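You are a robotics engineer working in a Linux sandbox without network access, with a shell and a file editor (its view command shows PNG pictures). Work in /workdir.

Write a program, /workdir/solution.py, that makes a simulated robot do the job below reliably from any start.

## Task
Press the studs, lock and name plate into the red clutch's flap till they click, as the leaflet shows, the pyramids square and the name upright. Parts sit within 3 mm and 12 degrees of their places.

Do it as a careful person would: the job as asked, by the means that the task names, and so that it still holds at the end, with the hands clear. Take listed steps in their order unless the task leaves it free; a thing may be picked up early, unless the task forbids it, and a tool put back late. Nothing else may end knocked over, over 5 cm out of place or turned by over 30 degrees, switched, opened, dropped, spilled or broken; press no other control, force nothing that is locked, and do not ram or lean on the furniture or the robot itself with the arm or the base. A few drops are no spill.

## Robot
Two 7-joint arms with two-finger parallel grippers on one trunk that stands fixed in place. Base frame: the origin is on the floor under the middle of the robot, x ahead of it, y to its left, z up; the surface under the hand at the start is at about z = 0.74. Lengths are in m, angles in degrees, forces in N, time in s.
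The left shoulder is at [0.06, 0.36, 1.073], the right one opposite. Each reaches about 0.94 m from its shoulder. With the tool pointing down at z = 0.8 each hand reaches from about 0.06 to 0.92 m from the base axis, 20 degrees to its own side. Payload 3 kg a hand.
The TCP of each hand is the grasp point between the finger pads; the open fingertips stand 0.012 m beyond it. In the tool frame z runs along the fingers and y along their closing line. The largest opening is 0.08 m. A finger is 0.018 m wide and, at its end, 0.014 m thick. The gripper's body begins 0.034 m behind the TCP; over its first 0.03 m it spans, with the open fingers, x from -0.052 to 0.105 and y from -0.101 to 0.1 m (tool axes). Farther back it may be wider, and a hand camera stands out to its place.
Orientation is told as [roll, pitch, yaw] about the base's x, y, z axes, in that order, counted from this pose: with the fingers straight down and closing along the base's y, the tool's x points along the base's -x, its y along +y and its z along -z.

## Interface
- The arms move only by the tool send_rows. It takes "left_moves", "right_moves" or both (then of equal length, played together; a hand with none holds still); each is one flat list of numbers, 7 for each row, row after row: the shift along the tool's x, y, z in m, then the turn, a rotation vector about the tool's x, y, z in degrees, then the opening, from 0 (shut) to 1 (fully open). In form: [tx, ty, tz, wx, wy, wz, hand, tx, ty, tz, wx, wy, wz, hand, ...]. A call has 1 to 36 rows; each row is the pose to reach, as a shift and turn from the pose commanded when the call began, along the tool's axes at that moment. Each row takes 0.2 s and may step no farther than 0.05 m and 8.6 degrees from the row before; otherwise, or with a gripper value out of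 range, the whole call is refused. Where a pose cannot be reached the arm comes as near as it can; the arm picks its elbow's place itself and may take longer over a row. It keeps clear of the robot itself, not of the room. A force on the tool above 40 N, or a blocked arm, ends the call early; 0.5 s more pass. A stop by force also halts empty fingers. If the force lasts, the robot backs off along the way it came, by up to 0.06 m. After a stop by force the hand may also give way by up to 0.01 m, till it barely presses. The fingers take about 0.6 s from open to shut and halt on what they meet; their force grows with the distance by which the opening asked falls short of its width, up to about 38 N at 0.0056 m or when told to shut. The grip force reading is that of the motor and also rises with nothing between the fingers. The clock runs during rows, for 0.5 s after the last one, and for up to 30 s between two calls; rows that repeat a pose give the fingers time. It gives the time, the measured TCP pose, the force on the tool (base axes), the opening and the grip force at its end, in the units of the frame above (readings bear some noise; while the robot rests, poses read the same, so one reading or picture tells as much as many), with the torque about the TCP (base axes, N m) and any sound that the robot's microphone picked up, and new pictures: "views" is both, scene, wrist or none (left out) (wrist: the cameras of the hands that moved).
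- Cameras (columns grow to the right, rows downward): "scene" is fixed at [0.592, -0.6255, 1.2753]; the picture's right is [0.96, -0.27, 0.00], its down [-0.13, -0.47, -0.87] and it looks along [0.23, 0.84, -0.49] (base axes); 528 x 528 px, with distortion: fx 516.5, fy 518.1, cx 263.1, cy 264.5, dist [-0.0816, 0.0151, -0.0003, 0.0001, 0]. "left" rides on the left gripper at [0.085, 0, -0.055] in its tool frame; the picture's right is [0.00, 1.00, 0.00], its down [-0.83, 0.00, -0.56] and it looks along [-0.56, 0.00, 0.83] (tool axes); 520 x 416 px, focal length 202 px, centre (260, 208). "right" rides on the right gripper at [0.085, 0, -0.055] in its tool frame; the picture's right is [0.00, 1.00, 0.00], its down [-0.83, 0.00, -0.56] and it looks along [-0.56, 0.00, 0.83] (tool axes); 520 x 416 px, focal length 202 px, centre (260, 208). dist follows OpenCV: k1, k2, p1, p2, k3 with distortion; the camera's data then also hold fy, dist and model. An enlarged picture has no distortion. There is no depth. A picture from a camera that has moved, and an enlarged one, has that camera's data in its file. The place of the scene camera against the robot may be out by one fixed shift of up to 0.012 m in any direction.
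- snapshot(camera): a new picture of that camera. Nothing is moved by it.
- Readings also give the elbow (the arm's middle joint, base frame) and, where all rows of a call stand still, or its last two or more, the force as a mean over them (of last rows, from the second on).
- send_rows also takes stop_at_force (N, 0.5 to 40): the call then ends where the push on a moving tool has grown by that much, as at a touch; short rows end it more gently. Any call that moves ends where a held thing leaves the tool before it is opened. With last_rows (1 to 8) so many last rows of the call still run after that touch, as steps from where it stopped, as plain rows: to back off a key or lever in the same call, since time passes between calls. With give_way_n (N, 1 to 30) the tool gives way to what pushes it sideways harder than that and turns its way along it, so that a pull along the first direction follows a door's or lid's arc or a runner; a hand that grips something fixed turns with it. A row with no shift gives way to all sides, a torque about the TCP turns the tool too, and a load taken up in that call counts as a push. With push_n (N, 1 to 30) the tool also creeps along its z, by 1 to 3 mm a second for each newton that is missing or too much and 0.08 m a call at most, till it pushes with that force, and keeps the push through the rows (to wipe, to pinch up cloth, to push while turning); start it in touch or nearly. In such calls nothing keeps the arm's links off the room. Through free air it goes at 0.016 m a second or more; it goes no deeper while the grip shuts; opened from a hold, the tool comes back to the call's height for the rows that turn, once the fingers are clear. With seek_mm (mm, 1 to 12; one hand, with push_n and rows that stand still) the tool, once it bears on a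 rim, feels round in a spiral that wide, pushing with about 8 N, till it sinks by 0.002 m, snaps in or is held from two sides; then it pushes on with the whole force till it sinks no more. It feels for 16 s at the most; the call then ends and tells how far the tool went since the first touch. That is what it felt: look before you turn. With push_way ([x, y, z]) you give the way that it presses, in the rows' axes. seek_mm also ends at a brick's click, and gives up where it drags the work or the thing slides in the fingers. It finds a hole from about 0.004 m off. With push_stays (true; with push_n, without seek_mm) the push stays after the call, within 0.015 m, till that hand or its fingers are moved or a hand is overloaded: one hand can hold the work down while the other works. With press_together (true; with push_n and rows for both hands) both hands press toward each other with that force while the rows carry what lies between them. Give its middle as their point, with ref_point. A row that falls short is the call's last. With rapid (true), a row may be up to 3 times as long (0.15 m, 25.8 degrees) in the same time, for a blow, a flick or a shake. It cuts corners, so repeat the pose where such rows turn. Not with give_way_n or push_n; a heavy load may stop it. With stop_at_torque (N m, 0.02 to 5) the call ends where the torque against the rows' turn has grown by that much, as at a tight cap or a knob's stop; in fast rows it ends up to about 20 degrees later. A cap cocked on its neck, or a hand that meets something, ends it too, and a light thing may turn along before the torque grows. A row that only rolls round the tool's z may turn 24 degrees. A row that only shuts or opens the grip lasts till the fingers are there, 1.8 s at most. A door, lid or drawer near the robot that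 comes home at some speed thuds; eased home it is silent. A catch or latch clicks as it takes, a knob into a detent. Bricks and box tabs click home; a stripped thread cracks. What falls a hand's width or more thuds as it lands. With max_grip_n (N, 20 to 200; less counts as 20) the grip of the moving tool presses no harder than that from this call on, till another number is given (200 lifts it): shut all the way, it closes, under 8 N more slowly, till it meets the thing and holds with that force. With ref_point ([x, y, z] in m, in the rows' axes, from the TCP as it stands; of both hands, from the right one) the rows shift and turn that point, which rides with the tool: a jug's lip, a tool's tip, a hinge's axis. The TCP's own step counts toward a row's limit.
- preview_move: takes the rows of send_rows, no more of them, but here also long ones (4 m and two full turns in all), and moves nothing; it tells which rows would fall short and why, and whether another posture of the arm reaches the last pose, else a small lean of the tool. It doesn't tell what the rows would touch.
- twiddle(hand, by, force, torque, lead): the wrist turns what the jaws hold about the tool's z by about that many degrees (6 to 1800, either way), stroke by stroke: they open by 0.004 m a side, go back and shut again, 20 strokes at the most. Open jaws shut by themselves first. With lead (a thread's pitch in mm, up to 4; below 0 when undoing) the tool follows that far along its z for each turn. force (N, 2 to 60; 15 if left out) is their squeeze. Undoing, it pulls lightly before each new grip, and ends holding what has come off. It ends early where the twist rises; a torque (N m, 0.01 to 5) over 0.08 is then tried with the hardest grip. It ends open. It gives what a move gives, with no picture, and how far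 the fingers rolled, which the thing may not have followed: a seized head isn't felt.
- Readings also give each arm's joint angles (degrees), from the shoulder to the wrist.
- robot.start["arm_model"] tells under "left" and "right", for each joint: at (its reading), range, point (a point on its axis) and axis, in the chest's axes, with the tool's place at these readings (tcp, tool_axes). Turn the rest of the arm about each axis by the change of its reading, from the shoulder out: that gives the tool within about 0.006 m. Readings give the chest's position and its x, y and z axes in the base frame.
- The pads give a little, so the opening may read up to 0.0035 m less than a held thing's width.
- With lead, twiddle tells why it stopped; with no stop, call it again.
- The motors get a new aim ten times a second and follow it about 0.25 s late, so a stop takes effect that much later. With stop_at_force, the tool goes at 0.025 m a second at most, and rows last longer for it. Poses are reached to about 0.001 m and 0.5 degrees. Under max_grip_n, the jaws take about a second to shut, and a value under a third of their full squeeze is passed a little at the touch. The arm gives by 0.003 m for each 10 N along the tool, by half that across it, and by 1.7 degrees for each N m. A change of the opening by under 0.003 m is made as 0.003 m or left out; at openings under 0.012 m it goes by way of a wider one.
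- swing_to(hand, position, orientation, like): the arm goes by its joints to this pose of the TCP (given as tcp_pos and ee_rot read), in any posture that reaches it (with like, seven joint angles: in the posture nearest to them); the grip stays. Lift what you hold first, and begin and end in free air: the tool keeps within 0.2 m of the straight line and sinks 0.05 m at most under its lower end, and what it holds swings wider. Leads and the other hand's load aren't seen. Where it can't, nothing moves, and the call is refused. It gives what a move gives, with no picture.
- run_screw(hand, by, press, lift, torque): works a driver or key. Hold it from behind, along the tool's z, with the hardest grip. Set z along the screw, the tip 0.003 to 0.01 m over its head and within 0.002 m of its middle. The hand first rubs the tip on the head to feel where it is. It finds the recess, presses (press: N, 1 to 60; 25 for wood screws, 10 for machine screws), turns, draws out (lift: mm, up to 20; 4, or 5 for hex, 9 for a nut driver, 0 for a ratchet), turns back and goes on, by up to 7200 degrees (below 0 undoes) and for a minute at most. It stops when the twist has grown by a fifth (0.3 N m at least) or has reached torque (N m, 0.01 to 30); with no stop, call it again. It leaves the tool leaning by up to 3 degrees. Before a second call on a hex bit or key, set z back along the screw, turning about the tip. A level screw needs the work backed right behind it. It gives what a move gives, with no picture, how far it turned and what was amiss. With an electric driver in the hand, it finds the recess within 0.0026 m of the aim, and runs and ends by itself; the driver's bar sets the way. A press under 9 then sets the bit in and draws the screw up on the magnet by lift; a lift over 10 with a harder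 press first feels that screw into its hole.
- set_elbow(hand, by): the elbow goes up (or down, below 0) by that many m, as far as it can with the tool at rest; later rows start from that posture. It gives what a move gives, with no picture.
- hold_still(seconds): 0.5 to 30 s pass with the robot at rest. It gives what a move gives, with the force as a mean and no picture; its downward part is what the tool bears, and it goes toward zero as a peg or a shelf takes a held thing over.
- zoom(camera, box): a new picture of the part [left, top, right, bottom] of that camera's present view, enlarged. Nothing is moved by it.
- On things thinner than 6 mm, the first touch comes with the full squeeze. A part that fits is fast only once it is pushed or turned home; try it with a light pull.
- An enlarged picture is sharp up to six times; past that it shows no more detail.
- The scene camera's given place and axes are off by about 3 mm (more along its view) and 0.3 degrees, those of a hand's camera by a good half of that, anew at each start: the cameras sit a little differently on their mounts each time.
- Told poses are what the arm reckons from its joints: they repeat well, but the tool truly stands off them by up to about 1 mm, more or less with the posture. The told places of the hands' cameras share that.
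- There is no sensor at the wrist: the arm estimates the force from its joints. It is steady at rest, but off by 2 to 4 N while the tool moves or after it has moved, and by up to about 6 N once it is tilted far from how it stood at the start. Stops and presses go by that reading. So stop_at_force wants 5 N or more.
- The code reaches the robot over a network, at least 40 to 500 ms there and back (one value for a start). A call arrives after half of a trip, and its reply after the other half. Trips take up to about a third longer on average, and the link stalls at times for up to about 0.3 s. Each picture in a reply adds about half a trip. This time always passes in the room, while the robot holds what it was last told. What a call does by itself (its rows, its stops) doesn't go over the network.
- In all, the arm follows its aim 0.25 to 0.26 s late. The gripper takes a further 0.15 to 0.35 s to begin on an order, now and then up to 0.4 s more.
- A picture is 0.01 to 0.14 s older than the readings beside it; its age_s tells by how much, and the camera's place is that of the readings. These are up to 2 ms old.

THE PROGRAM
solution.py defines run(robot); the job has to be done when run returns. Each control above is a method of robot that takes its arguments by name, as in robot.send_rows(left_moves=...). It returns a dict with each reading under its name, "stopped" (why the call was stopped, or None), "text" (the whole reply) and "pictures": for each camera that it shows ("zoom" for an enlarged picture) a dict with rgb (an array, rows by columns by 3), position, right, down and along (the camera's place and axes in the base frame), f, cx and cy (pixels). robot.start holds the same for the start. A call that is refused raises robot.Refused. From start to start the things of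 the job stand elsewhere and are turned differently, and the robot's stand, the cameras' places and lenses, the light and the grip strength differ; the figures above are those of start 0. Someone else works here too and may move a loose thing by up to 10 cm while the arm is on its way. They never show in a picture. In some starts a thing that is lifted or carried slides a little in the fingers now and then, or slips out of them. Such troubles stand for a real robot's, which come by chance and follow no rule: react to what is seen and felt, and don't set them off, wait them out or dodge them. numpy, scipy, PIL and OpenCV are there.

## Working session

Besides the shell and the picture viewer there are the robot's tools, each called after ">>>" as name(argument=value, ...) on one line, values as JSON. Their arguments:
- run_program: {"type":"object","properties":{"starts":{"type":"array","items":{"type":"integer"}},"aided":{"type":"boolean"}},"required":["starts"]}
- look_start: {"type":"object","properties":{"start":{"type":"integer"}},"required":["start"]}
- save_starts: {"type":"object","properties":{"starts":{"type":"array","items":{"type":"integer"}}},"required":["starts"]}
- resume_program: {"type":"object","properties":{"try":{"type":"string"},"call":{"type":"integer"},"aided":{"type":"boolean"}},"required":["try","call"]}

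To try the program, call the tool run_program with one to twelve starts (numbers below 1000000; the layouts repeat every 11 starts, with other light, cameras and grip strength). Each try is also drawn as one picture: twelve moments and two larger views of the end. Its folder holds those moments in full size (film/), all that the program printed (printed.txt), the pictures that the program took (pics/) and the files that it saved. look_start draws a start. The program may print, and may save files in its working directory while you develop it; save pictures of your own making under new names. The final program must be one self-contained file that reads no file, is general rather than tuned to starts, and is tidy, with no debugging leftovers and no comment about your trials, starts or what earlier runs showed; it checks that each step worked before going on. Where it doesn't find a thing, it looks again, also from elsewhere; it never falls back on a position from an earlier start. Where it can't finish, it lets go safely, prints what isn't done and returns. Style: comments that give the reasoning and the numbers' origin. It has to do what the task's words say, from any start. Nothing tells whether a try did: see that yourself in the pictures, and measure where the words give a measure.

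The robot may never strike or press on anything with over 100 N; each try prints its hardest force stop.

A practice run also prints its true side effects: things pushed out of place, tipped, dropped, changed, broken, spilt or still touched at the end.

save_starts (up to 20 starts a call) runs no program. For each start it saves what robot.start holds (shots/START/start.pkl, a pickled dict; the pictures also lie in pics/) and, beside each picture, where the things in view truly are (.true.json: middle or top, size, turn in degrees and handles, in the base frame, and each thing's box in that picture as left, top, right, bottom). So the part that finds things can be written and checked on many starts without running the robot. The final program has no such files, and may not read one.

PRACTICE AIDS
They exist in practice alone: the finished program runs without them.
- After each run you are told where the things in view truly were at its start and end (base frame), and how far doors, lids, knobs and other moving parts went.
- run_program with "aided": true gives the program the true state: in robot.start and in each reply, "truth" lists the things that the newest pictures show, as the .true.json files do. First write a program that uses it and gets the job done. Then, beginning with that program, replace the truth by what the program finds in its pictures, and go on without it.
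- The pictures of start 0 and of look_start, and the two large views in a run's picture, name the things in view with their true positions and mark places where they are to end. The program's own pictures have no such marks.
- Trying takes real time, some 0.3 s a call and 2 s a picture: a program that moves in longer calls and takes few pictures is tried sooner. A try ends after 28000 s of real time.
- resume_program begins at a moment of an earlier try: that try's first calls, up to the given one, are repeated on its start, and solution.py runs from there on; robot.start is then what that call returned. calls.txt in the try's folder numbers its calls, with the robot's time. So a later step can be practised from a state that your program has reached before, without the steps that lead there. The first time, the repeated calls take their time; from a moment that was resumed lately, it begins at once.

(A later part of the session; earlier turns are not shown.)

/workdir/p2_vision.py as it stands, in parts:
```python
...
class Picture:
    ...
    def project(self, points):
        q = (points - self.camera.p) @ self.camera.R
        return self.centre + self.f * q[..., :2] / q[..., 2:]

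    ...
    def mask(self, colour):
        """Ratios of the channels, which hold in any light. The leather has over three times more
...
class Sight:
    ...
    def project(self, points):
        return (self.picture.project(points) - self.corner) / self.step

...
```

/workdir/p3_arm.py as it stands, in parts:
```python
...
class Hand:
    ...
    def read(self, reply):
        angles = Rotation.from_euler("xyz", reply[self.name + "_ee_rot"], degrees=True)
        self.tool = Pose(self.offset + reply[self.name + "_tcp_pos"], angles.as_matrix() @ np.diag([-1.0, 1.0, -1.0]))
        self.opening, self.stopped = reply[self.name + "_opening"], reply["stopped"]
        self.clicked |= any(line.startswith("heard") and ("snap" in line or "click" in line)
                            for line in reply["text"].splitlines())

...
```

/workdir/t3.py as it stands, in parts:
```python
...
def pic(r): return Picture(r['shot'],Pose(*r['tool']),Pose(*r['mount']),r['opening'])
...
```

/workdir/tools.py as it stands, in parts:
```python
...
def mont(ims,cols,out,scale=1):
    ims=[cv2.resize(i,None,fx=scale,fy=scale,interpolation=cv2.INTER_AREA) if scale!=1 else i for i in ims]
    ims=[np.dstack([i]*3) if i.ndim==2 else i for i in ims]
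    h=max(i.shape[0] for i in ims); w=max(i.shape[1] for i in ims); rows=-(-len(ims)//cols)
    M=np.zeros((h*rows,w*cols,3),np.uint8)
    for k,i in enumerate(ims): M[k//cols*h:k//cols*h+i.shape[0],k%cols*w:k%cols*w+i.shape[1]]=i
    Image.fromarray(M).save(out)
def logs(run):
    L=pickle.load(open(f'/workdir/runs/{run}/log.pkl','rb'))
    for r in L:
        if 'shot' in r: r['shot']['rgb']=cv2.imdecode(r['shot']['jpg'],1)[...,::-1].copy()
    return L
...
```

View /workdir/v/m.png

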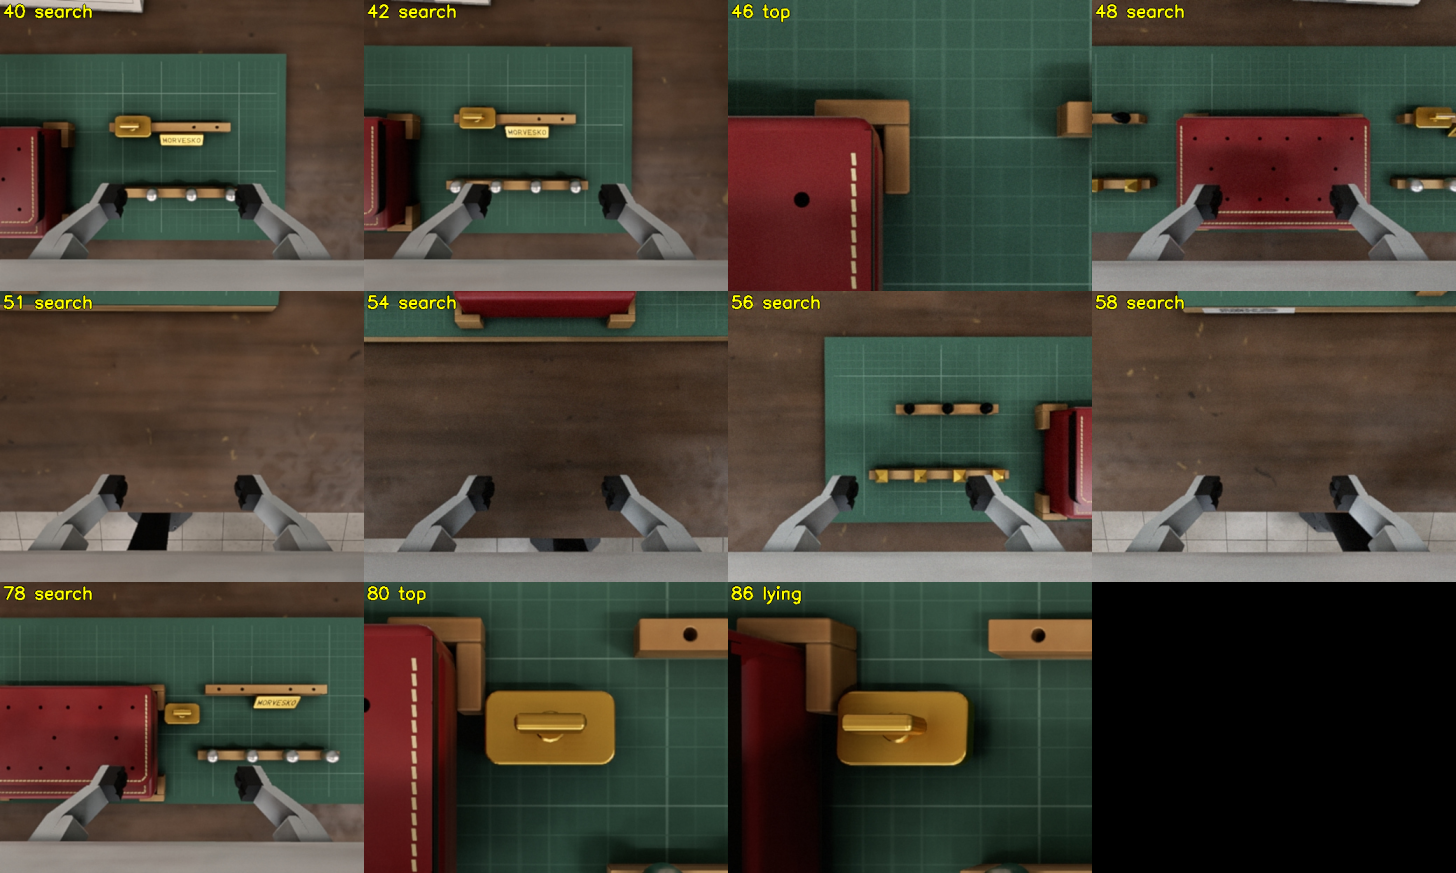

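```bash
cd /workdir && cat > t13.py <<'E'
exec(open('t3.py').read().split("def cases")[0])
L=[r for r in logs('024_start1') if r['tag']=='search']
ims=[]
for r in (L[0],L[1],L[-1]):
    p=pic(r); u,v=p.project(np.array([.838,-.125,.757])).astype(int)
    print(p.rgb[v-6:v+7:3,u-20:u+21:10].astype(int).reshape(-1,15)); print(np.median(p.rgb.max(2)))
    c=(slice(v-40,v+40),slice(u-60,u+60))
    ims+=[r['shot']['rgb'][c],p.mask('gold')[c]*255,p.mask('golden')[c]*255]
mont(ims,3,'v/m.png',3)
E
python3 t13.py; grep -v " side" runs/024_start2/log.txt | cut -c1-230 | head -150
```

```text
[[ 97  69  24  96  70  25  94  69  24  99  73  25 102  75  26]
 [250 226 136 249 232 147 250 233 150 249 234 149 249 233 150]
 [239 213 125 218 198 118 231 210 130 222 202 121 237 219 137]
 [212 187 108 187 166  94 233 209 130 214 192 110 249 235 154]
 [234 208 122 241 217 132 241 217 130 216 188  98 244 224 139]]
84.81215
[[159 131  71 154 123  62 147 118  57 141 115  54 137 111  53]
 [253 232 150 251 225 139 247 217 128 249 221 132 251 224 139]
 [214 194 124 202 177 102 209 181 100 195 171  90 237 211 129]
 [205 183 115 188 164  88 217 189 107 196 171  91 243 219 135]
 [242 217 139 232 204 119 227 199 110 194 166  81 238 212 128]]
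80.534065
[[216 186 104 218 190 108 217 192 113 216 193 116 212 191 113]
 [247 214 121 244 212 118 235 204 107 229 197 101 227 196  98]
 [196 171  96 196 167  84 186 156  75 220 186  92 171 142  67]
 [130 106  49 190 163  82 139 113  43 227 193  97 143 114  47]
 [231 200 108 227 195 101 221 189  96 222 187  93 211 178  87]]
84.63017
[9] 17.0 flap flap=[794.6  23.  790.5]/-0.1 holes=15 TRUE-flap=[ 0.4 -1.  -0.5] yaw -90.0
[16] 33.0 heights seen=791.0 felt=[789.7 790.6]
[19] 38.7 rails count=7
[22] 44.1 rails count=13
[22] 44.1 LEG kind=dome stud hand=right out=-0.09 grip=[ 2.3  0.4 15.9] off=20.0 play=8.0 tilt=20.0 give=25 to=[-31. -47.] cost=6.0
[24] 47.4 take kind=dome stud part=[ 770.5 -235.9  763.6]/0.0 was=[ 770.3 -236.1  763.6]/0.0 fit=0.55 TRUE-part=[ 0.5 -0.1  0.4] yaw -90.0 tilt 0
[27] 51.0 gripped kind=dome stud part=[ 770.5 -235.9  763.6]/0.0 opening=13.5 width=15.0 TRUE-part=[ 0.5 -0.1  0.4] yaw -91.0 tilt 0
[30] 55.7 DROP kind=dome stud f=0.9 at=[762.3 -46.3 836.8]
[32] 58.1 trouble what=the part slipped out of the right hand
[38] 69.2 flap flap=[794.2  23.1 790.9]/-0.1 holes=14 TRUE-flap=[ 0.8 -1.1 -0.9] yaw -90.0
[41] 75.2 search kind=dome stud points=[[760.1 -46.1 797. ]]
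[43] 76.4 top kind=dome stud points=[[759.8 -45.8 797. ]]
[49] 82.4 lying kind=dome stud part=[759.8 -45.5 796.4]/-179.9 point=[759.2 -45.9 802.5] tilt=0.0 fit=0.65 TRUE-part=[-0.8 -0.5 -0.4] yaw -91.0 tilt 0
[49] 82.4 LEG kind=dome stud hand=right out=-0.85 grip=[-2.1 -1.  15.9] off=20.0 play=4.5 tilt=20.0 give=45 to=[-31. -47.] cost=6.23
[51] 92.8 take kind=dome stud part=[759.  -45.7 796.4]/-179.9 was=[759.8 -45.5 796.4]/-179.9 fit=0.55 TRUE-part=[ 0.  -0.3 -0.4] yaw -91.0 tilt 0
[55] 97.8 gripped kind=dome stud part=[759.  -45.7 796.4]/-179.9 opening=13.5 width=15.0 TRUE-part=[ 0.  -0.3  0.6] yaw -91.0 tilt 1
[58] 101.2 give kind=dome stud part=[763.2 -24.6 820.5]/-0.0 flap=[794.5  22.1 790.9]/-0.0 holes=6 held=[-7.8 -0.  14.5] TRUE-part=[-0.2  0.6  0.5] yaw -71.0 tilt 1 TRUE-flap=[ 0.5 -0.1 -0.9] yaw -90.0
[60] 104.9 touch at=[ 0.1 -0.3  1.1] stopped=True
[61] 107.2 press moved=[-0.1 -0.2 -3. ] click=True F=[-1.5, -0.2, 2.5],[-0.5, -0.3, 0.9]
[63] 109.6 LEG kind=dome stud hand=right out=1.26 grip=[ 2.3  0.2 15.9] off=20.0 play=8.0 tilt=20.0 give=30 to=[-31.  47.] cost=6.0
[65] 113.1 take kind=dome stud part=[ 770.9 -281.8  763.6]/0.0 was=[ 770.6 -282.2  763.6]/0.0 fit=0.6 TRUE-part=[ 0.1 -0.2  0.4] yaw -90.0 tilt 0
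[68] 116.8 gripped kind=dome stud part=[ 770.9 -281.8  763.6]/0.0 opening=13.5 width=15.0 TRUE-part=[ 0.1 -0.2  0.4] yaw -90.0 tilt 1
[71] 120.4 DROP kind=dome stud f=0.03 at=[ 766.2 -265.8  836.5]
[73] 123.1 trouble what=the part slipped out of the right hand
[78] 131.4 flap flap=[794.5  22.5 790.8]/-0.0 holes=14 TRUE-flap=[ 0.5 -0.5 -0.8] yaw -90.0
[81] 136.8 search kind=dome stud points=[[ 733.5 -266.   758. ] [ 794.3 -296.7  758. ] [ 891.3 -151.4  758. ]]
[83] 138.2 top kind=dome stud points=[[ 735.2 -266.2  758. ]]
[89] 143.9 lying kind=dome stud part=[ 734.5 -266.   763.5]/-0.0 point=[ 734.8 -266.2  762.5] tilt=177.91 fit=0.92 TRUE-part=[-0.4 -0.1 -0. ] yaw -89.0 tilt 180
[89] 143.9 LEG kind=dome stud hand=right out=238.03 grip=[ 0.9  0.9 -7.9] off=32.0 play=8.0 tilt=52.0 give=0 to=None cost=11.06
[91] 160.7 take kind=dome stud part=[ 733.5 -265.2  763.5]/-0.0 was=[ 734.5 -266.   763.5]/-0.0 fit=0.53 TRUE-part=[ 0.5 -0.9 -0. ] yaw -89.0 tilt 180
[94] 164.2 gripped kind=dome stud part=[ 733.5 -265.2  763.5]/-0.0 opening=13.5 width=14.96 TRUE-part=[ 0.5 -1.9 -0. ] yaw -90.0 tilt 180
[97] 175.3 laid at=[0.2 0.  0.3] stopped=True
[103] 185.3 search kind=dome stud points=[[ 582.7   19.1  746. ] [ 740.4 -191.5  758. ] [ 740.3 -142.3  758. ] [ 740.9  197.4  758. ] [ 741.6  245.2  758. ]]
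[105] 186.5 top kind=dome stud points=[[583.3  18.3 746. ]]
[111] 192.2 lying kind=dome stud part=[579.7  20.9 747.9]/-34.0 point=[583.   18.3 750. ] tilt=90.81 fit=0.59 TRUE-part=[ 0.3 -1.5  0.1] yaw 56.0 tilt 90
[111] 192.2 LEG kind=dome stud hand=right out=250.81 grip=[-10.   -0.    5.1] off=52.0 play=8.0 tilt=-32.0 give=0 to=None cost=3.95
[114] 210.2 take kind=dome stud part=[579.5  19.9 747.9]/-34.0 was=[579.7  20.9 747.9]/-34.0 fit=0.79 TRUE-part=[ 0.4 -0.5  0.1] yaw 56.0 tilt 90
[117] 213.8 gripped kind=dome stud part=[579.5  19.9 747.9]/-34.0 opening=13.8 width=14.79 TRUE-part=[0.4 0.5 0.1] yaw 56.0 tilt 90
[120] 224.7 laid at=[ 0.4 -0.2  0.7] stopped=True
[125] 234.1 search kind=dome stud points=[[ 584.7   24.   746. ] [ 740.9 -191.3  758. ] [ 741.1  197.9  758. ] [ 741.2  244.9  758. ]]
[127] 235.3 top kind=dome stud points=[[584.7  23.5 746. ]]
[133] 240.8 lying kind=dome stud part=[585.5  23.6 740.5]/-156.0 point=[584.6  23.5 747. ] tilt=0.0 fit=0.56 TRUE-part=[-0.5 -1.6 -0.5] yaw -144.0 tilt 0
[133] 240.8 LEG kind=dome stud hand=right out=2.16 grip=[-2.3 -0.4 15.9] off=20.0 play=8.0 tilt=20.0 give=30 to=[-31.  47.] cost=6.0
[136] 256.6 take kind=dome stud part=[584.6  22.7 740.5]/-156.0 was=[585.5  23.6 740.5]/-156.0 fit=0.54 TRUE-part=[ 0.4 -0.7 -0.5] yaw -144.0 tilt 0
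[139] 260.6 gripped kind=dome stud part=[584.6  22.7 740.5]/-156.0 opening=14.8 width=15.0 TRUE-part=[-0.6  1.3  5. ] yaw -144.0 tilt 33
[142] 264.6 give kind=dome stud part=[762.2  68.6 819.8]/-0.0 flap=[794.2  21.8 790.4]/-0.0 holes=5 held=[-8.5  0.  15. ] TRUE-part=[-0.2  0.4  4.7] yaw -148.0 tilt 33 TRUE-flap=[ 0.8  0.2 -0.4] yaw -90.0
[144] 268.3 touch at=[ 0.3 -0.1  1.1] stopped=True
[145] 270.7 press moved=[ 1.3 -0.1 -1.6] click=False F=[-0.7, 0.3, 0.8],[-0.2, 0.8, 1.0]
[147] 273.4 LEG kind=dome stud hand=left out=2.48 grip=[ 2.2 -0.8 15.9] off=20.0 play=4.5 tilt=20.0 give=-20 to=[31. 47.] cost=6.0
[150] 281.7 take kind=dome stud part=[760.6  70.1 791.3]/-0.0 was=[763.   68.7 791.3]/-0.0 fit=0.56 TRUE-part=[ 2.4 -2.1  3.2] yaw -148.0 tilt 41
[154] 286.3 gripped kind=dome stud part=[760.6  70.1 791.3]/-0.0 opening=14.8 width=15.0 TRUE-part=[ 2.4 -1.1  3.2] yaw -148.0 tilt 43
[157] 289.3 give kind=dome stud part=[823.   69.1 820.1]/-0.0 flap=[794.3  22.9 790.6]/-0.0 holes=6 held=[-8.3 -0.  14. ] TRUE-part=[ 3.  -1.1  3.4] yaw -148.0 tilt 43 TRUE-flap=[ 0.7 -0.9 -0.6] yaw -90.0
[159] 293.2 touch at=[ 0.3 -0.3  0.9] stopped=True
[160] 296.1 press moved=[ 2.9  0.3 -2. ] click=False F=[0.1, 0.3, 5.0],[-0.9, 0.0, 0.1]
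[162] 298.5 LEG kind=dome stud hand=right out=-1.51 grip=[ 2.3  0.6 15.9] off=20.0 play=8.0 tilt=20.0 give=30 to=[-31.  47.] cost=6.0
[165] 306.3 take kind=dome stud part=[ 771.  -189.9  763.6]/0.0 was=[ 770.5 -189.8  763.6]/0.0 fit=0.59 TRUE-part=[-0.  -0.1  0.4] yaw -90.0 tilt 0
[168] 310.2 gripped kind=dome stud part=[ 771.  -189.9  763.6]/0.0 opening=13.5 width=15.0 TRUE-part=[-0.  -0.1  0.4] yaw -90.0 tilt 0
[171] 314.6 DROP kind=dome stud f=0.6 at=[766.  -30.9 836.5]
[173] 317.1 trouble what=the part slipped out of the right hand
[178] 325.6 flap flap=[794.5  22.5 791.4]/-0.1 holes=13 TRUE-flap=[ 0.5 -0.5 -1.4] yaw -90.0
[181] 331.7 search kind=dome stud points=[[ 788.  -121.2  758. ] [ 839.7   72.7  797. ]]
[183] 333.4 top kind=dome stud points=[[ 787.4 -118.7  758. ]]
[189] 339.2 lying kind=dome stud part=[ 787.1 -118.7  763.8]/-179.4 point=[ 787.  -118.8  763. ] tilt=162.82 fit=0.97 TRUE-part=[-0.4 -0.2 -0.5] yaw 57.0 tilt 162
[189] 339.2 LEG kind=dome stud hand=right out=163.36 grip=[-3.8  0.9 -7.2] off=32.0 play=8.0 tilt=52.0 give=0 to=None cost=11.41
[191] 353.8 take kind=dome stud part=[ 785.4 -120.5  763.8]/-179.4 was=[ 787.1 -118.7  763.8]/-179.4 fit=0.4 TRUE-part=[ 1.4  1.6 -0.5] yaw 57.0 tilt 162
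[194] 357.3 gripped kind=dome stud part=[ 785.4 -120.5  763.8]/-179.4 opening=13.5 width=15.55 TRUE-part=[ 1.4  1.6 -0.5] yaw 54.0 tilt 163
[197] 366.5 laid at=[-0.   0.1  0.5] stopped=True
[202] 375.7 search kind=dome stud points=[[ 597.8   13.5  746. ] [ 740.7 -191.6  758. ] [ 741.2  197.5  758. ] [ 741.5  245.8  758. ]]
[204] 376.9 top kind=dome stud points=[[597.3  13.8 746. ]]
[210] 382.7 lying kind=dome stud part=[597.1  13.9 751.5]/72.0 point=[596.9  13.8 751. ] tilt=176.83 fit=0.91
[210] 382.7 LEG kind=dome stud hand=right out=85.11 grip=[-1.7  2.9 -7.3] off=52.0 play=8.0 tilt=-32.0 give=0 to=None cost=10.87
[213] 399.2 take kind=dome stud part=[596.7  13.1 751.5]/72.0 was=[597.1  13.9 751.5]/72.0 fit=0.96
[216] 402.7 gripped kind=dome stud part=[596.7  13.1 751.5]/72.0 opening=13.5 width=15.03 TRUE-part=[ 0.4 -0.2 -0. ] yaw 163.0 tilt 180
[219] 410.7 laid at=[-0.1 -0.7  0.6] stopped=True
[224] 420.6 search kind=dome stud points=[[ 579.3   17.7  746. ] [ 741.4  197.7  758. ] [ 740.8 -192.1  758. ] [ 741.5  245.3  758. ]]
[226] 421.8 top kind=dome stud points=[[579.7  18.  746. ]]
[232] 427.5 lying kind=dome stud part=[583.2  15.7 748.1]/144.4 point=[579.3  17.9 750.5] tilt=87.6 fit=0.59 TRUE-part=[-1.2 -1.2 -0.2] yaw -125.0 tilt 90
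[232] 427.5 LEG kind=dome stud hand=left out=178.32 grip=[-10.4   0.    3.9] off=32.0 play=8.0 tilt=52.0 give=0 to=None cost=3.56
[234] 442.4 take kind=dome stud part=[584.3  15.9 748.1]/144.4 was=[583.2  15.7 748.1]/144.4 fit=-0.17 TRUE-part=[12.8 49.7 -0.2] yaw -132.0 tilt 90
[237] 446.1 gripped kind=dome stud part=[583.2  15.7 748.1]/144.4 opening=0.0 width=14.77 TRUE-part=[13.8 49.8 -0.2] yaw -132.0 tilt 90
[237] 446.1 trouble what=the fingers did not close on the dome stud
[241] 455.0 flap flap=[794.5  22.8 790.9]/-0.0 holes=13 TRUE-flap=[ 0.5 -0.8 -0.9] yaw -90.0
[243] 457.2 search kind=dome stud points=[[ 596.6   68.7  746. ] [ 741.2 -192.9  758. ] [ 741.3  197.6  758. ]]
[245] 458.7 top kind=dome stud points=[[596.6  67.  746. ]]
[251] 464.3 lying kind=dome stud part=[593.2  69.8 748.7]/-44.2 point=[596.2  67.  751. ] tilt=90.65 fit=0.6 TRUE-part=[ 0.  -1.  -0.7] yaw -132.0 tilt 90
[251] 464.3 LEG kind=dome stud hand=left out=-16.37 grip=[-10.5  -0.    3.3] off=32.0 play=8.0 tilt=52.0 give=0 to=None cost=4.03
[253] 477.7 take kind=dome stud part=[596.6  66.9 748.7]/-44.2 was=[593.2  69.8 748.7]/-44.2 fit=0.43 TRUE-part=[-3.4  1.8 -0.7] yaw -132.0 tilt 90
[256] 481.4 gripped kind=dome stud part=[596.6  66.9 748.7]/-44.2 opening=13.5 width=14.78 TRUE-part=[-3.4  1.8 -0.7] yaw -133.0 tilt 90
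[259] 490.6 laid at=[ 0.  -0.3  1.3] stopped=True
[263] 495.6 search kind=dome stud points=[[ 582.8   23.   746. ] [ 740.4 -191.5  758. ] [ 740.9  197.9  758. ] [ 740.8  245.5  758. ]]
[265] 496.9 top kind=dome stud points=[[583.1  22.7 746. ]]
[271] 502.6 lying kind=dome stud part=[583.7  22.8 740.5]/-156.0 point=[583.1  22.7 747. ] tilt=0.0 fit=0.54 TRUE-part=[-0.7 -0.8 -0.5] yaw -139.0 tilt 0
[271] 502.6 LEG kind=dome stud hand=right out=2.18 grip=[-2.3 -0.4 15.9] off=20.0 play=8.0 tilt=20.0 give=30 to=[-31.  47.] cost=6.0
[274] 518.9 take kind=dome stud part=[582.9  22.2 740.5]/-156.0 was=[583.7  22.8 740.5]/-156.0 fit=0.54 TRUE-part=[ 0.1 -0.2 -0.5] yaw -139.0 tilt 0
[277] 522.4 gripped kind=dome stud part=[582.9  22.2 740.5]/-156.0 opening=14.3 width=15.0 TRUE-part=[0.1 0.8 5. ] yaw -137.0 tilt 22
[281] 527.2 give kind=dome stud part=[761.4  69.4 820.1]/0.0 flap=[794.5  21.8 790.5]/0.0 holes=5 held=[-9.1  0.  16. ] TRUE-part=[-0.4  0.6  5.4] yaw -141.0 tilt 22 TRUE-flap=[ 0.5  0.2 -0.5] yaw -90.0
[283] 530.7 touch at=[0.1 0.7 0.8] stopped=False
[284] 533.5 press moved=[ 1.4  3.  -4.3] click=False F=[0.6, 0.2, 1.9],[-0.7, -1.0, 1.5]
[286] 536.2 LEG kind=dome stud hand=right out=1.34 grip=[ 2.   1.2 15.9] off=20.0 play=4.5 tilt=20.0 give=25 to=[ 31. -47.] cost=6.0
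[288] 538.2 take kind=dome stud part=[765.3  72.5 791.3]/0.0 was=[763.3  68.7 791.3]/0.0 fit=0.65 TRUE-part=[1.7 0.5 3.2] yaw -135.0 tilt 41
[292] 543.0 gripped kind=dome stud part=[765.3  72.5 791.3]/0.0 opening=13.5 width=15.0 TRUE-part=[0.7 0.5 4.2] yaw -134.0 tilt 42
[295] 546.4 give kind=dome stud part=[823.8 -26.5 819.7]/0.1 flap=[794.4  22.  790.6]/0.1 holes=5 held=[-8.  -0.  14.4] TRUE-part=[1.2 0.5 3.8] yaw -139.0 tilt 42 TRUE-flap=[ 0.6  0.  -0.6] yaw -90.0
[297] 550.2 touch at=[0.1 0.3 1.2] stopped=True
[298] 553.1 press moved=[ 1.1  0.  -2.6] click=False F=[1.6, 0.5, 2.1],[-0.9, 1.1, 2.3]
[300] 555.8 LEG kind=dome stud hand=right out=-1.4 grip=[ 2.1  1.  15.9] off=20.0 play=4.5 tilt=20.0 give=25 to=[ 31. -47.] cost=6.0
[302] 557.8 take kind=dome stud part=[825.6 -24.7 791.3]/0.1 was=[825.2 -25.1 791.3]/0.1 fit=0.69 TRUE-part=[1.4 0.7 3.2] yaw -137.0 tilt 41
[306] 562.6 gripped kind=dome stud part=[825.6 -24.7 791.3]/0.1 opening=13.8 width=15.0 TRUE-part=[0.4 0.7 4.2] yaw -133.0 tilt 42
[307] 565.8 press moved=[ 1.5  0.3 -2.1] click=False F=[1.0, 0.6, 1.3],[1.8, -1.1, 3.5]
[310] 569.5 LEG kind=dome stud hand=right out=-1.39 grip=[ 2.1  1.  15.9] off=20.0 play=4.5 tilt=20.0 give=25 to=[ 31. -47.] cost=6.0
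[312] 571.5 take kind=dome stud part=[825.6 -24.7 791.3]/0.1 was=[825.6 -24.7 791.3]/0.1 fit=0.7 TRUE-part=[1.4 0.7 3.2] yaw -135.0 tilt 41
[316] 576.2 gripped kind=dome stud part=[825.6 -24.7 791.3]/0.1 opening=13.5 width=15.0 TRUE-part=[1.4 0.7 4.2] yaw -138.0 tilt 41
[317] 579.8 press moved=[ 2.8  0.1 -2.8] click=False F=[0.9, -0.4, 1.4],[-0.8, -0.1, 2.3]
```

```bash
cd /workdir && grep -h -E "lying|laid|gripped|trouble|DROP|press" runs/024_start0/log.txt | cut -c1-200
```

```text
[28] 65.8 gripped kind=cone stud part=[851.4 300.4 764.2]/0.0 opening=11.9 width=14.0 TRUE-part=[-0.4  0.6 -0.2] yaw -90.0 tilt 0
[31] 72.4 DROP kind=cone stud f=0.9 at=[799.   84.5 836.5]
[33] 75.7 trouble what=the part slipped out of the left hand
[47] 94.2 lying kind=cone stud part=[796.5  85.1 796.8]/-0.0 point=[795.8  84.6 799.5] tilt=0.0 fit=1.32 TRUE-part=[ 0.5 -0.1 -0.8] yaw -90.0 tilt 0
[53] 112.4 gripped kind=cone stud part=[797.4  84.5 796.8]/-0.0 opening=12.4 width=14.0 TRUE-part=[-0.4  1.5  0.2] yaw -91.0 tilt 2
[59] 125.3 press moved=[ 0.4 -0.3 -1.7] click=True F=[-2.2, -0.6, 3.6],[0.2, 0.3, 0.4]
[66] 137.8 gripped kind=cone stud part=[851.4 346.8 764.2]/0.0 opening=12.4 width=14.0 TRUE-part=[-0.4  1.2  0.8] yaw -90.0 tilt 2
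[69] 143.6 DROP kind=cone stud f=0.3 at=[836.2 277.5 837.6]
[71] 147.1 trouble what=the part slipped out of the left hand
[85] 166.9 lying kind=cone stud part=[833.3 278.7 758. ]/132.0 point=[832.8 278.1 759. ] tilt=0.0 fit=1.13 TRUE-part=[-0.3  0.3 -0. ] yaw -90.0 tilt 0
[90] 183.2 gripped kind=cone stud part=[833.6 278.9 758. ]/132.0 opening=12.4 width=14.0 TRUE-part=[-0.6  1.1 -0. ] yaw -90.0 tilt 1
[92] 188.5 trouble what=the part slipped out of the left hand
[106] 207.0 lying kind=cone stud part=[788.  126.3 800. ]/74.1 point=[789.6 128.5 796. ] tilt=121.32 fit=1.33 TRUE-part=[ 0.2  0.8 -1.2] yaw 99.0 tilt 124
[111] 223.8 gripped kind=cone stud part=[788.1 128.1 800. ]/74.1 opening=12.4 width=13.81 TRUE-part=[ 0.1 -1.  -0.2] yaw 94.0 tilt 124
[114] 233.5 laid at=[ 0.4 -0.6  0.4] stopped=True
[126] 252.4 lying kind=cone stud part=[590.8 128.  749.2]/48.6 point=[593.1 130.1 745.5] tilt=122.86 fit=1.26 TRUE-part=[ 0.2 -0.2 -0.3] yaw 74.0 tilt 124
[131] 275.0 gripped kind=cone stud part=[590.9 127.5 749.2]/48.6 opening=12.4 width=13.87 TRUE-part=[ 0.2  0.3 -0.3] yaw 69.0 tilt 124
[134] 287.7 laid at=[0.2 0.1 0.7] stopped=True
[146] 305.8 lying kind=cone stud part=[578.5 114.6 749.1]/-130.7 point=[576.5 111.7 745.5] tilt=122.61 fit=1.19 TRUE-part=[ 0.4 -0.4 -0.2] yaw -105.0 tilt 124
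[151] 324.0 gripped kind=cone stud part=[578.3 114.  749.1]/-130.7 opening=12.4 width=13.79 TRUE-part=[ 0.6  0.3 -0.2] yaw -103.0 tilt 123
[154] 333.7 laid at=[0.3 0.2 0.8] stopped=True
[166] 352.1 lying kind=cone stud part=[578.3 115.3 748.5]/-133.2 point=[575.9 112.9 744.5] tilt=120.82 fit=1.18 TRUE-part=[-0.2 -0.1  0.2] yaw -109.0 tilt 124
[171] 369.1 gripped kind=cone stud part=[577.9 114.7 748.5]/-133.2 opening=12.4 width=13.89 TRUE-part=[0.1 0.5 0.2] yaw -110.0 tilt 124
[174] 379.1 laid at=[ 0.5 -0.2  0.6] stopped=True
[186] 397.4 lying kind=cone stud part=[578.9 115.  748.8]/-133.1 point=[576.7 112.2 745.5] tilt=119.59 fit=1.15 TRUE-part=[ 0.2  0.2 -0.1] yaw -108.0 tilt 124
[191] 420.0 gripped kind=cone stud part=[577.1 112.1 748.8]/-133.1 opening=12.4 width=13.91 TRUE-part=[ 2.   3.1 -0.1] yaw -108.0 tilt 124
[194] 432.6 laid at=[0.2 0.2 0.4] stopped=True
[206] 449.8 lying kind=cone stud part=[591.2 128.3 749.1]/46.8 point=[593.5 130.7 745.5] tilt=122.62 fit=1.22 TRUE-part=[-0.2  0.6 -0.2] yaw 71.0 tilt 124
[211] 468.5 gripped kind=cone stud part=[592.7 129.9 749.1]/46.8 opening=12.4 width=13.9 TRUE-part=[-1.7 -1.  -0.2] yaw 70.0 tilt 124
[214] 478.6 laid at=[ 0.3 -0.3  0.3] stopped=True
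[226] 497.2 lying kind=cone stud part=[591.4 128.4 748.7]/46.5 point=[594.  130.4 745. ] tilt=122.77 fit=1.22 TRUE-part=[0.5 0.5 0.2] yaw 72.0 tilt 124
[231] 519.4 gripped kind=cone stud part=[591.4 127.9 748.7]/46.5 opening=12.4 width=13.86 TRUE-part=[0.5 0.  0.2] yaw 72.0 tilt 124
[233] 526.9 trouble what=the part slipped out of the left hand
[247] 549.3 lying kind=cone stud part=[643.4  88.5 748.9]/46.4 point=[645.8  90.6 745. ] tilt=122.35 fit=1.24 TRUE-part=[ 0.5  0.4 -0.1] yaw 143.0 tilt 124
[252] 566.7 gripped kind=cone stud part=[643.3  88.4 748.9]/46.4 opening=12.4 width=13.85 TRUE-part=[-0.4  0.5 -0.1] yaw 143.0 tilt 124
[255] 576.1 laid at=[ 0.5 -0.2  0.7] stopped=True
[267] 593.1 lying kind=cone stud part=[587.9 124.5 748.6]/46.0 point=[590.6 126.6 744.5] tilt=123.06 fit=1.27 TRUE-part=[-0.   0.4  0.4] yaw 143.0 tilt 124
[272] 611.5 gripped kind=cone stud part=[587.9 124.4 748.6]/46.0 opening=12.4 width=13.82 TRUE-part=[0.1 0.5 0.4] yaw 143.0 tilt 124
[275] 621.6 laid at=[-0.2  0.   0.7] stopped=True
[287] 638.7 lying kind=cone stud part=[592.5 128.7 749. ]/43.7 point=[595.2 130.7 745. ] tilt=121.92 fit=1.28 TRUE-part=[ 0.2  0.4 -0.1] yaw 140.0 tilt 124
[292] 656.6 gripped kind=cone stud part=[593.9 130.  749. ]/43.7 opening=12.4 width=14.04 TRUE-part=[-1.1 -1.  -0.1] yaw 140.0 tilt 124
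[295] 666.5 laid at=[-0.2 -0.   0.3] stopped=True
[307] 684.0 lying kind=cone stud part=[591.  128.4 749. ]/46.3 point=[593.4 130.4 745. ] tilt=122.2 fit=1.2 TRUE-part=[-0.1  0.5 -0.1] yaw 145.0 tilt 124
[312] 702.3 gripped kind=cone stud part=[592.2 130.7 749. ]/46.3 opening=12.4 width=13.85 TRUE-part=[-1.3 -0.8  0.9] yaw 141.0 tilt 121
[315] 712.1 laid at=[ 0.8 -0.1  0.4] stopped=True
[327] 730.7 lying kind=cone stud part=[591.9 127.9 749.2]/48.0 point=[594.  130.5 745.5] tilt=120.0 fit=1.17 TRUE-part=[ 0.1  0.9 -0.4] yaw 146.0 tilt 124
[332] 749.1 gripped kind=cone stud part=[591.5 129.  749.2]/48.0 opening=12.4 width=13.93 TRUE-part=[-0.6 -0.3 -0.4] yaw 146.0 tilt 124
[335] 759.1 laid at=[ 0.9 -0.9  0.4] stopped=True
[347] 776.5 lying kind=cone stud part=[590.9 128.4 749.6]/49.1 point=[592.9 130.4 745.5] tilt=122.12 fit=1.22 TRUE-part=[ 0.2  0.4 -0.8] yaw 148.0 tilt 124
[352] 798.5 gripped kind=cone stud part=[590.9 127.5 749.6]/49.1 opening=12.4 width=13.81 TRUE-part=[ 0.2  1.2 -0.8] yaw 148.0 tilt 124
[354] 808.7 trouble what=the part slipped out of the left hand
[368] 830.6 lying kind=cone stud part=[570.  182.6 748.8]/-96.9 point=[569.9 180.1 745.5] tilt=124.68 fit=1.24 TRUE-part=[0.4 0.3 0.2] yaw -180.0 tilt 124
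[373] 849.5 gripped kind=cone stud part=[569.5 182.3 748.8]/-96.9 opening=12.7 width=14.01 TRUE-part=[-0.1  0.5  0.2] yaw -180.0 tilt 124
[376] 859.3 laid at=[0.8 0.2 0.5] stopped=True
[388] 877.7 lying kind=cone stud part=[584.5 124.6 744.9]/-157.8 point=[582.9 124.  747. ] tilt=44.17 fit=1.22 TRUE-part=[-0.2  0.2 -0.4] yaw 123.0 tilt 44
[393] 896.7 gripped kind=cone stud part=[583.5 123.4 744.9]/-157.8 opening=12.4 width=14.0 TRUE-part=[0.8 1.5 0.6] yaw 123.0 tilt 44
[399] 914.7 press moved=[ 0.2 -0.6 -2.7] click=True F=[-2.3, 0.2, 2.9],[-0.6, 0.0, -0.6]
[406] 926.7 gripped kind=cone stud part=[851.6 393.1 764.2]/0.0 opening=12.4 width=14.0 TRUE-part=[-0.6  0.9 -0.2] yaw -90.0 tilt 3
[409] 932.6 DROP kind=cone stud f=0.3 at=[840.9 333.8 836.6]
[411] 936.1 trouble what=the part slipped out of the left hand
[425] 956.0 lying kind=cone stud part=[837.5 349.1 760.8]/72.6 point=[839.5 352.1 754.5] tilt=123.82 fit=1.16 TRUE-part=[-0.4  1.1  0.2] yaw 99.0 tilt 124
[430] 975.3 gripped kind=cone stud part=[836.5 349.2 760.8]/72.6 opening=13.5 width=16.54 TRUE-part=[0.6 1.  2.2] yaw 85.0 tilt 147
[433] 985.4 laid at=[ 0.3 -0.3  0.3] stopped=True
[445] 1003.0 lying kind=cone stud part=[577.2 125.1 748.7]/47.1 point=[579.7 127.5 745.5] tilt=122.34 fit=1.19 TRUE-part=[-0.5 -0.   0.1] yaw 161.0 tilt 124
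[450] 1025.3 gripped kind=cone stud part=[577.  124.8 748.7]/47.1 opening=12.4 width=14.03 TRUE-part=[-0.3  0.3  0.1] yaw 161.0 tilt 124
[453] 1037.9 laid at=[ 0.6 -0.   0.6] stopped=True
[465] 1058.5 lying kind=cone stud part=[585.8 123.4 744.8]/-133.5 point=[584.  121.7 746. ] tilt=44.5 fit=1.14 TRUE-part=[-0.1  0.3 -0.3] yaw -81.0 tilt 44
[470] 1079.6 gripped kind=cone stud part=[585.1 121.8 744.8]/-133.5 opening=12.4 width=14.0 TRUE-part=[0.7 1.  0.7] yaw -79.0 tilt 44
[477] 1099.2 press moved=[ 0.2  0.2 -1.9] click=True F=[-2.1, -2.8, 2.3],[1.1, -0.2, -0.4]
```

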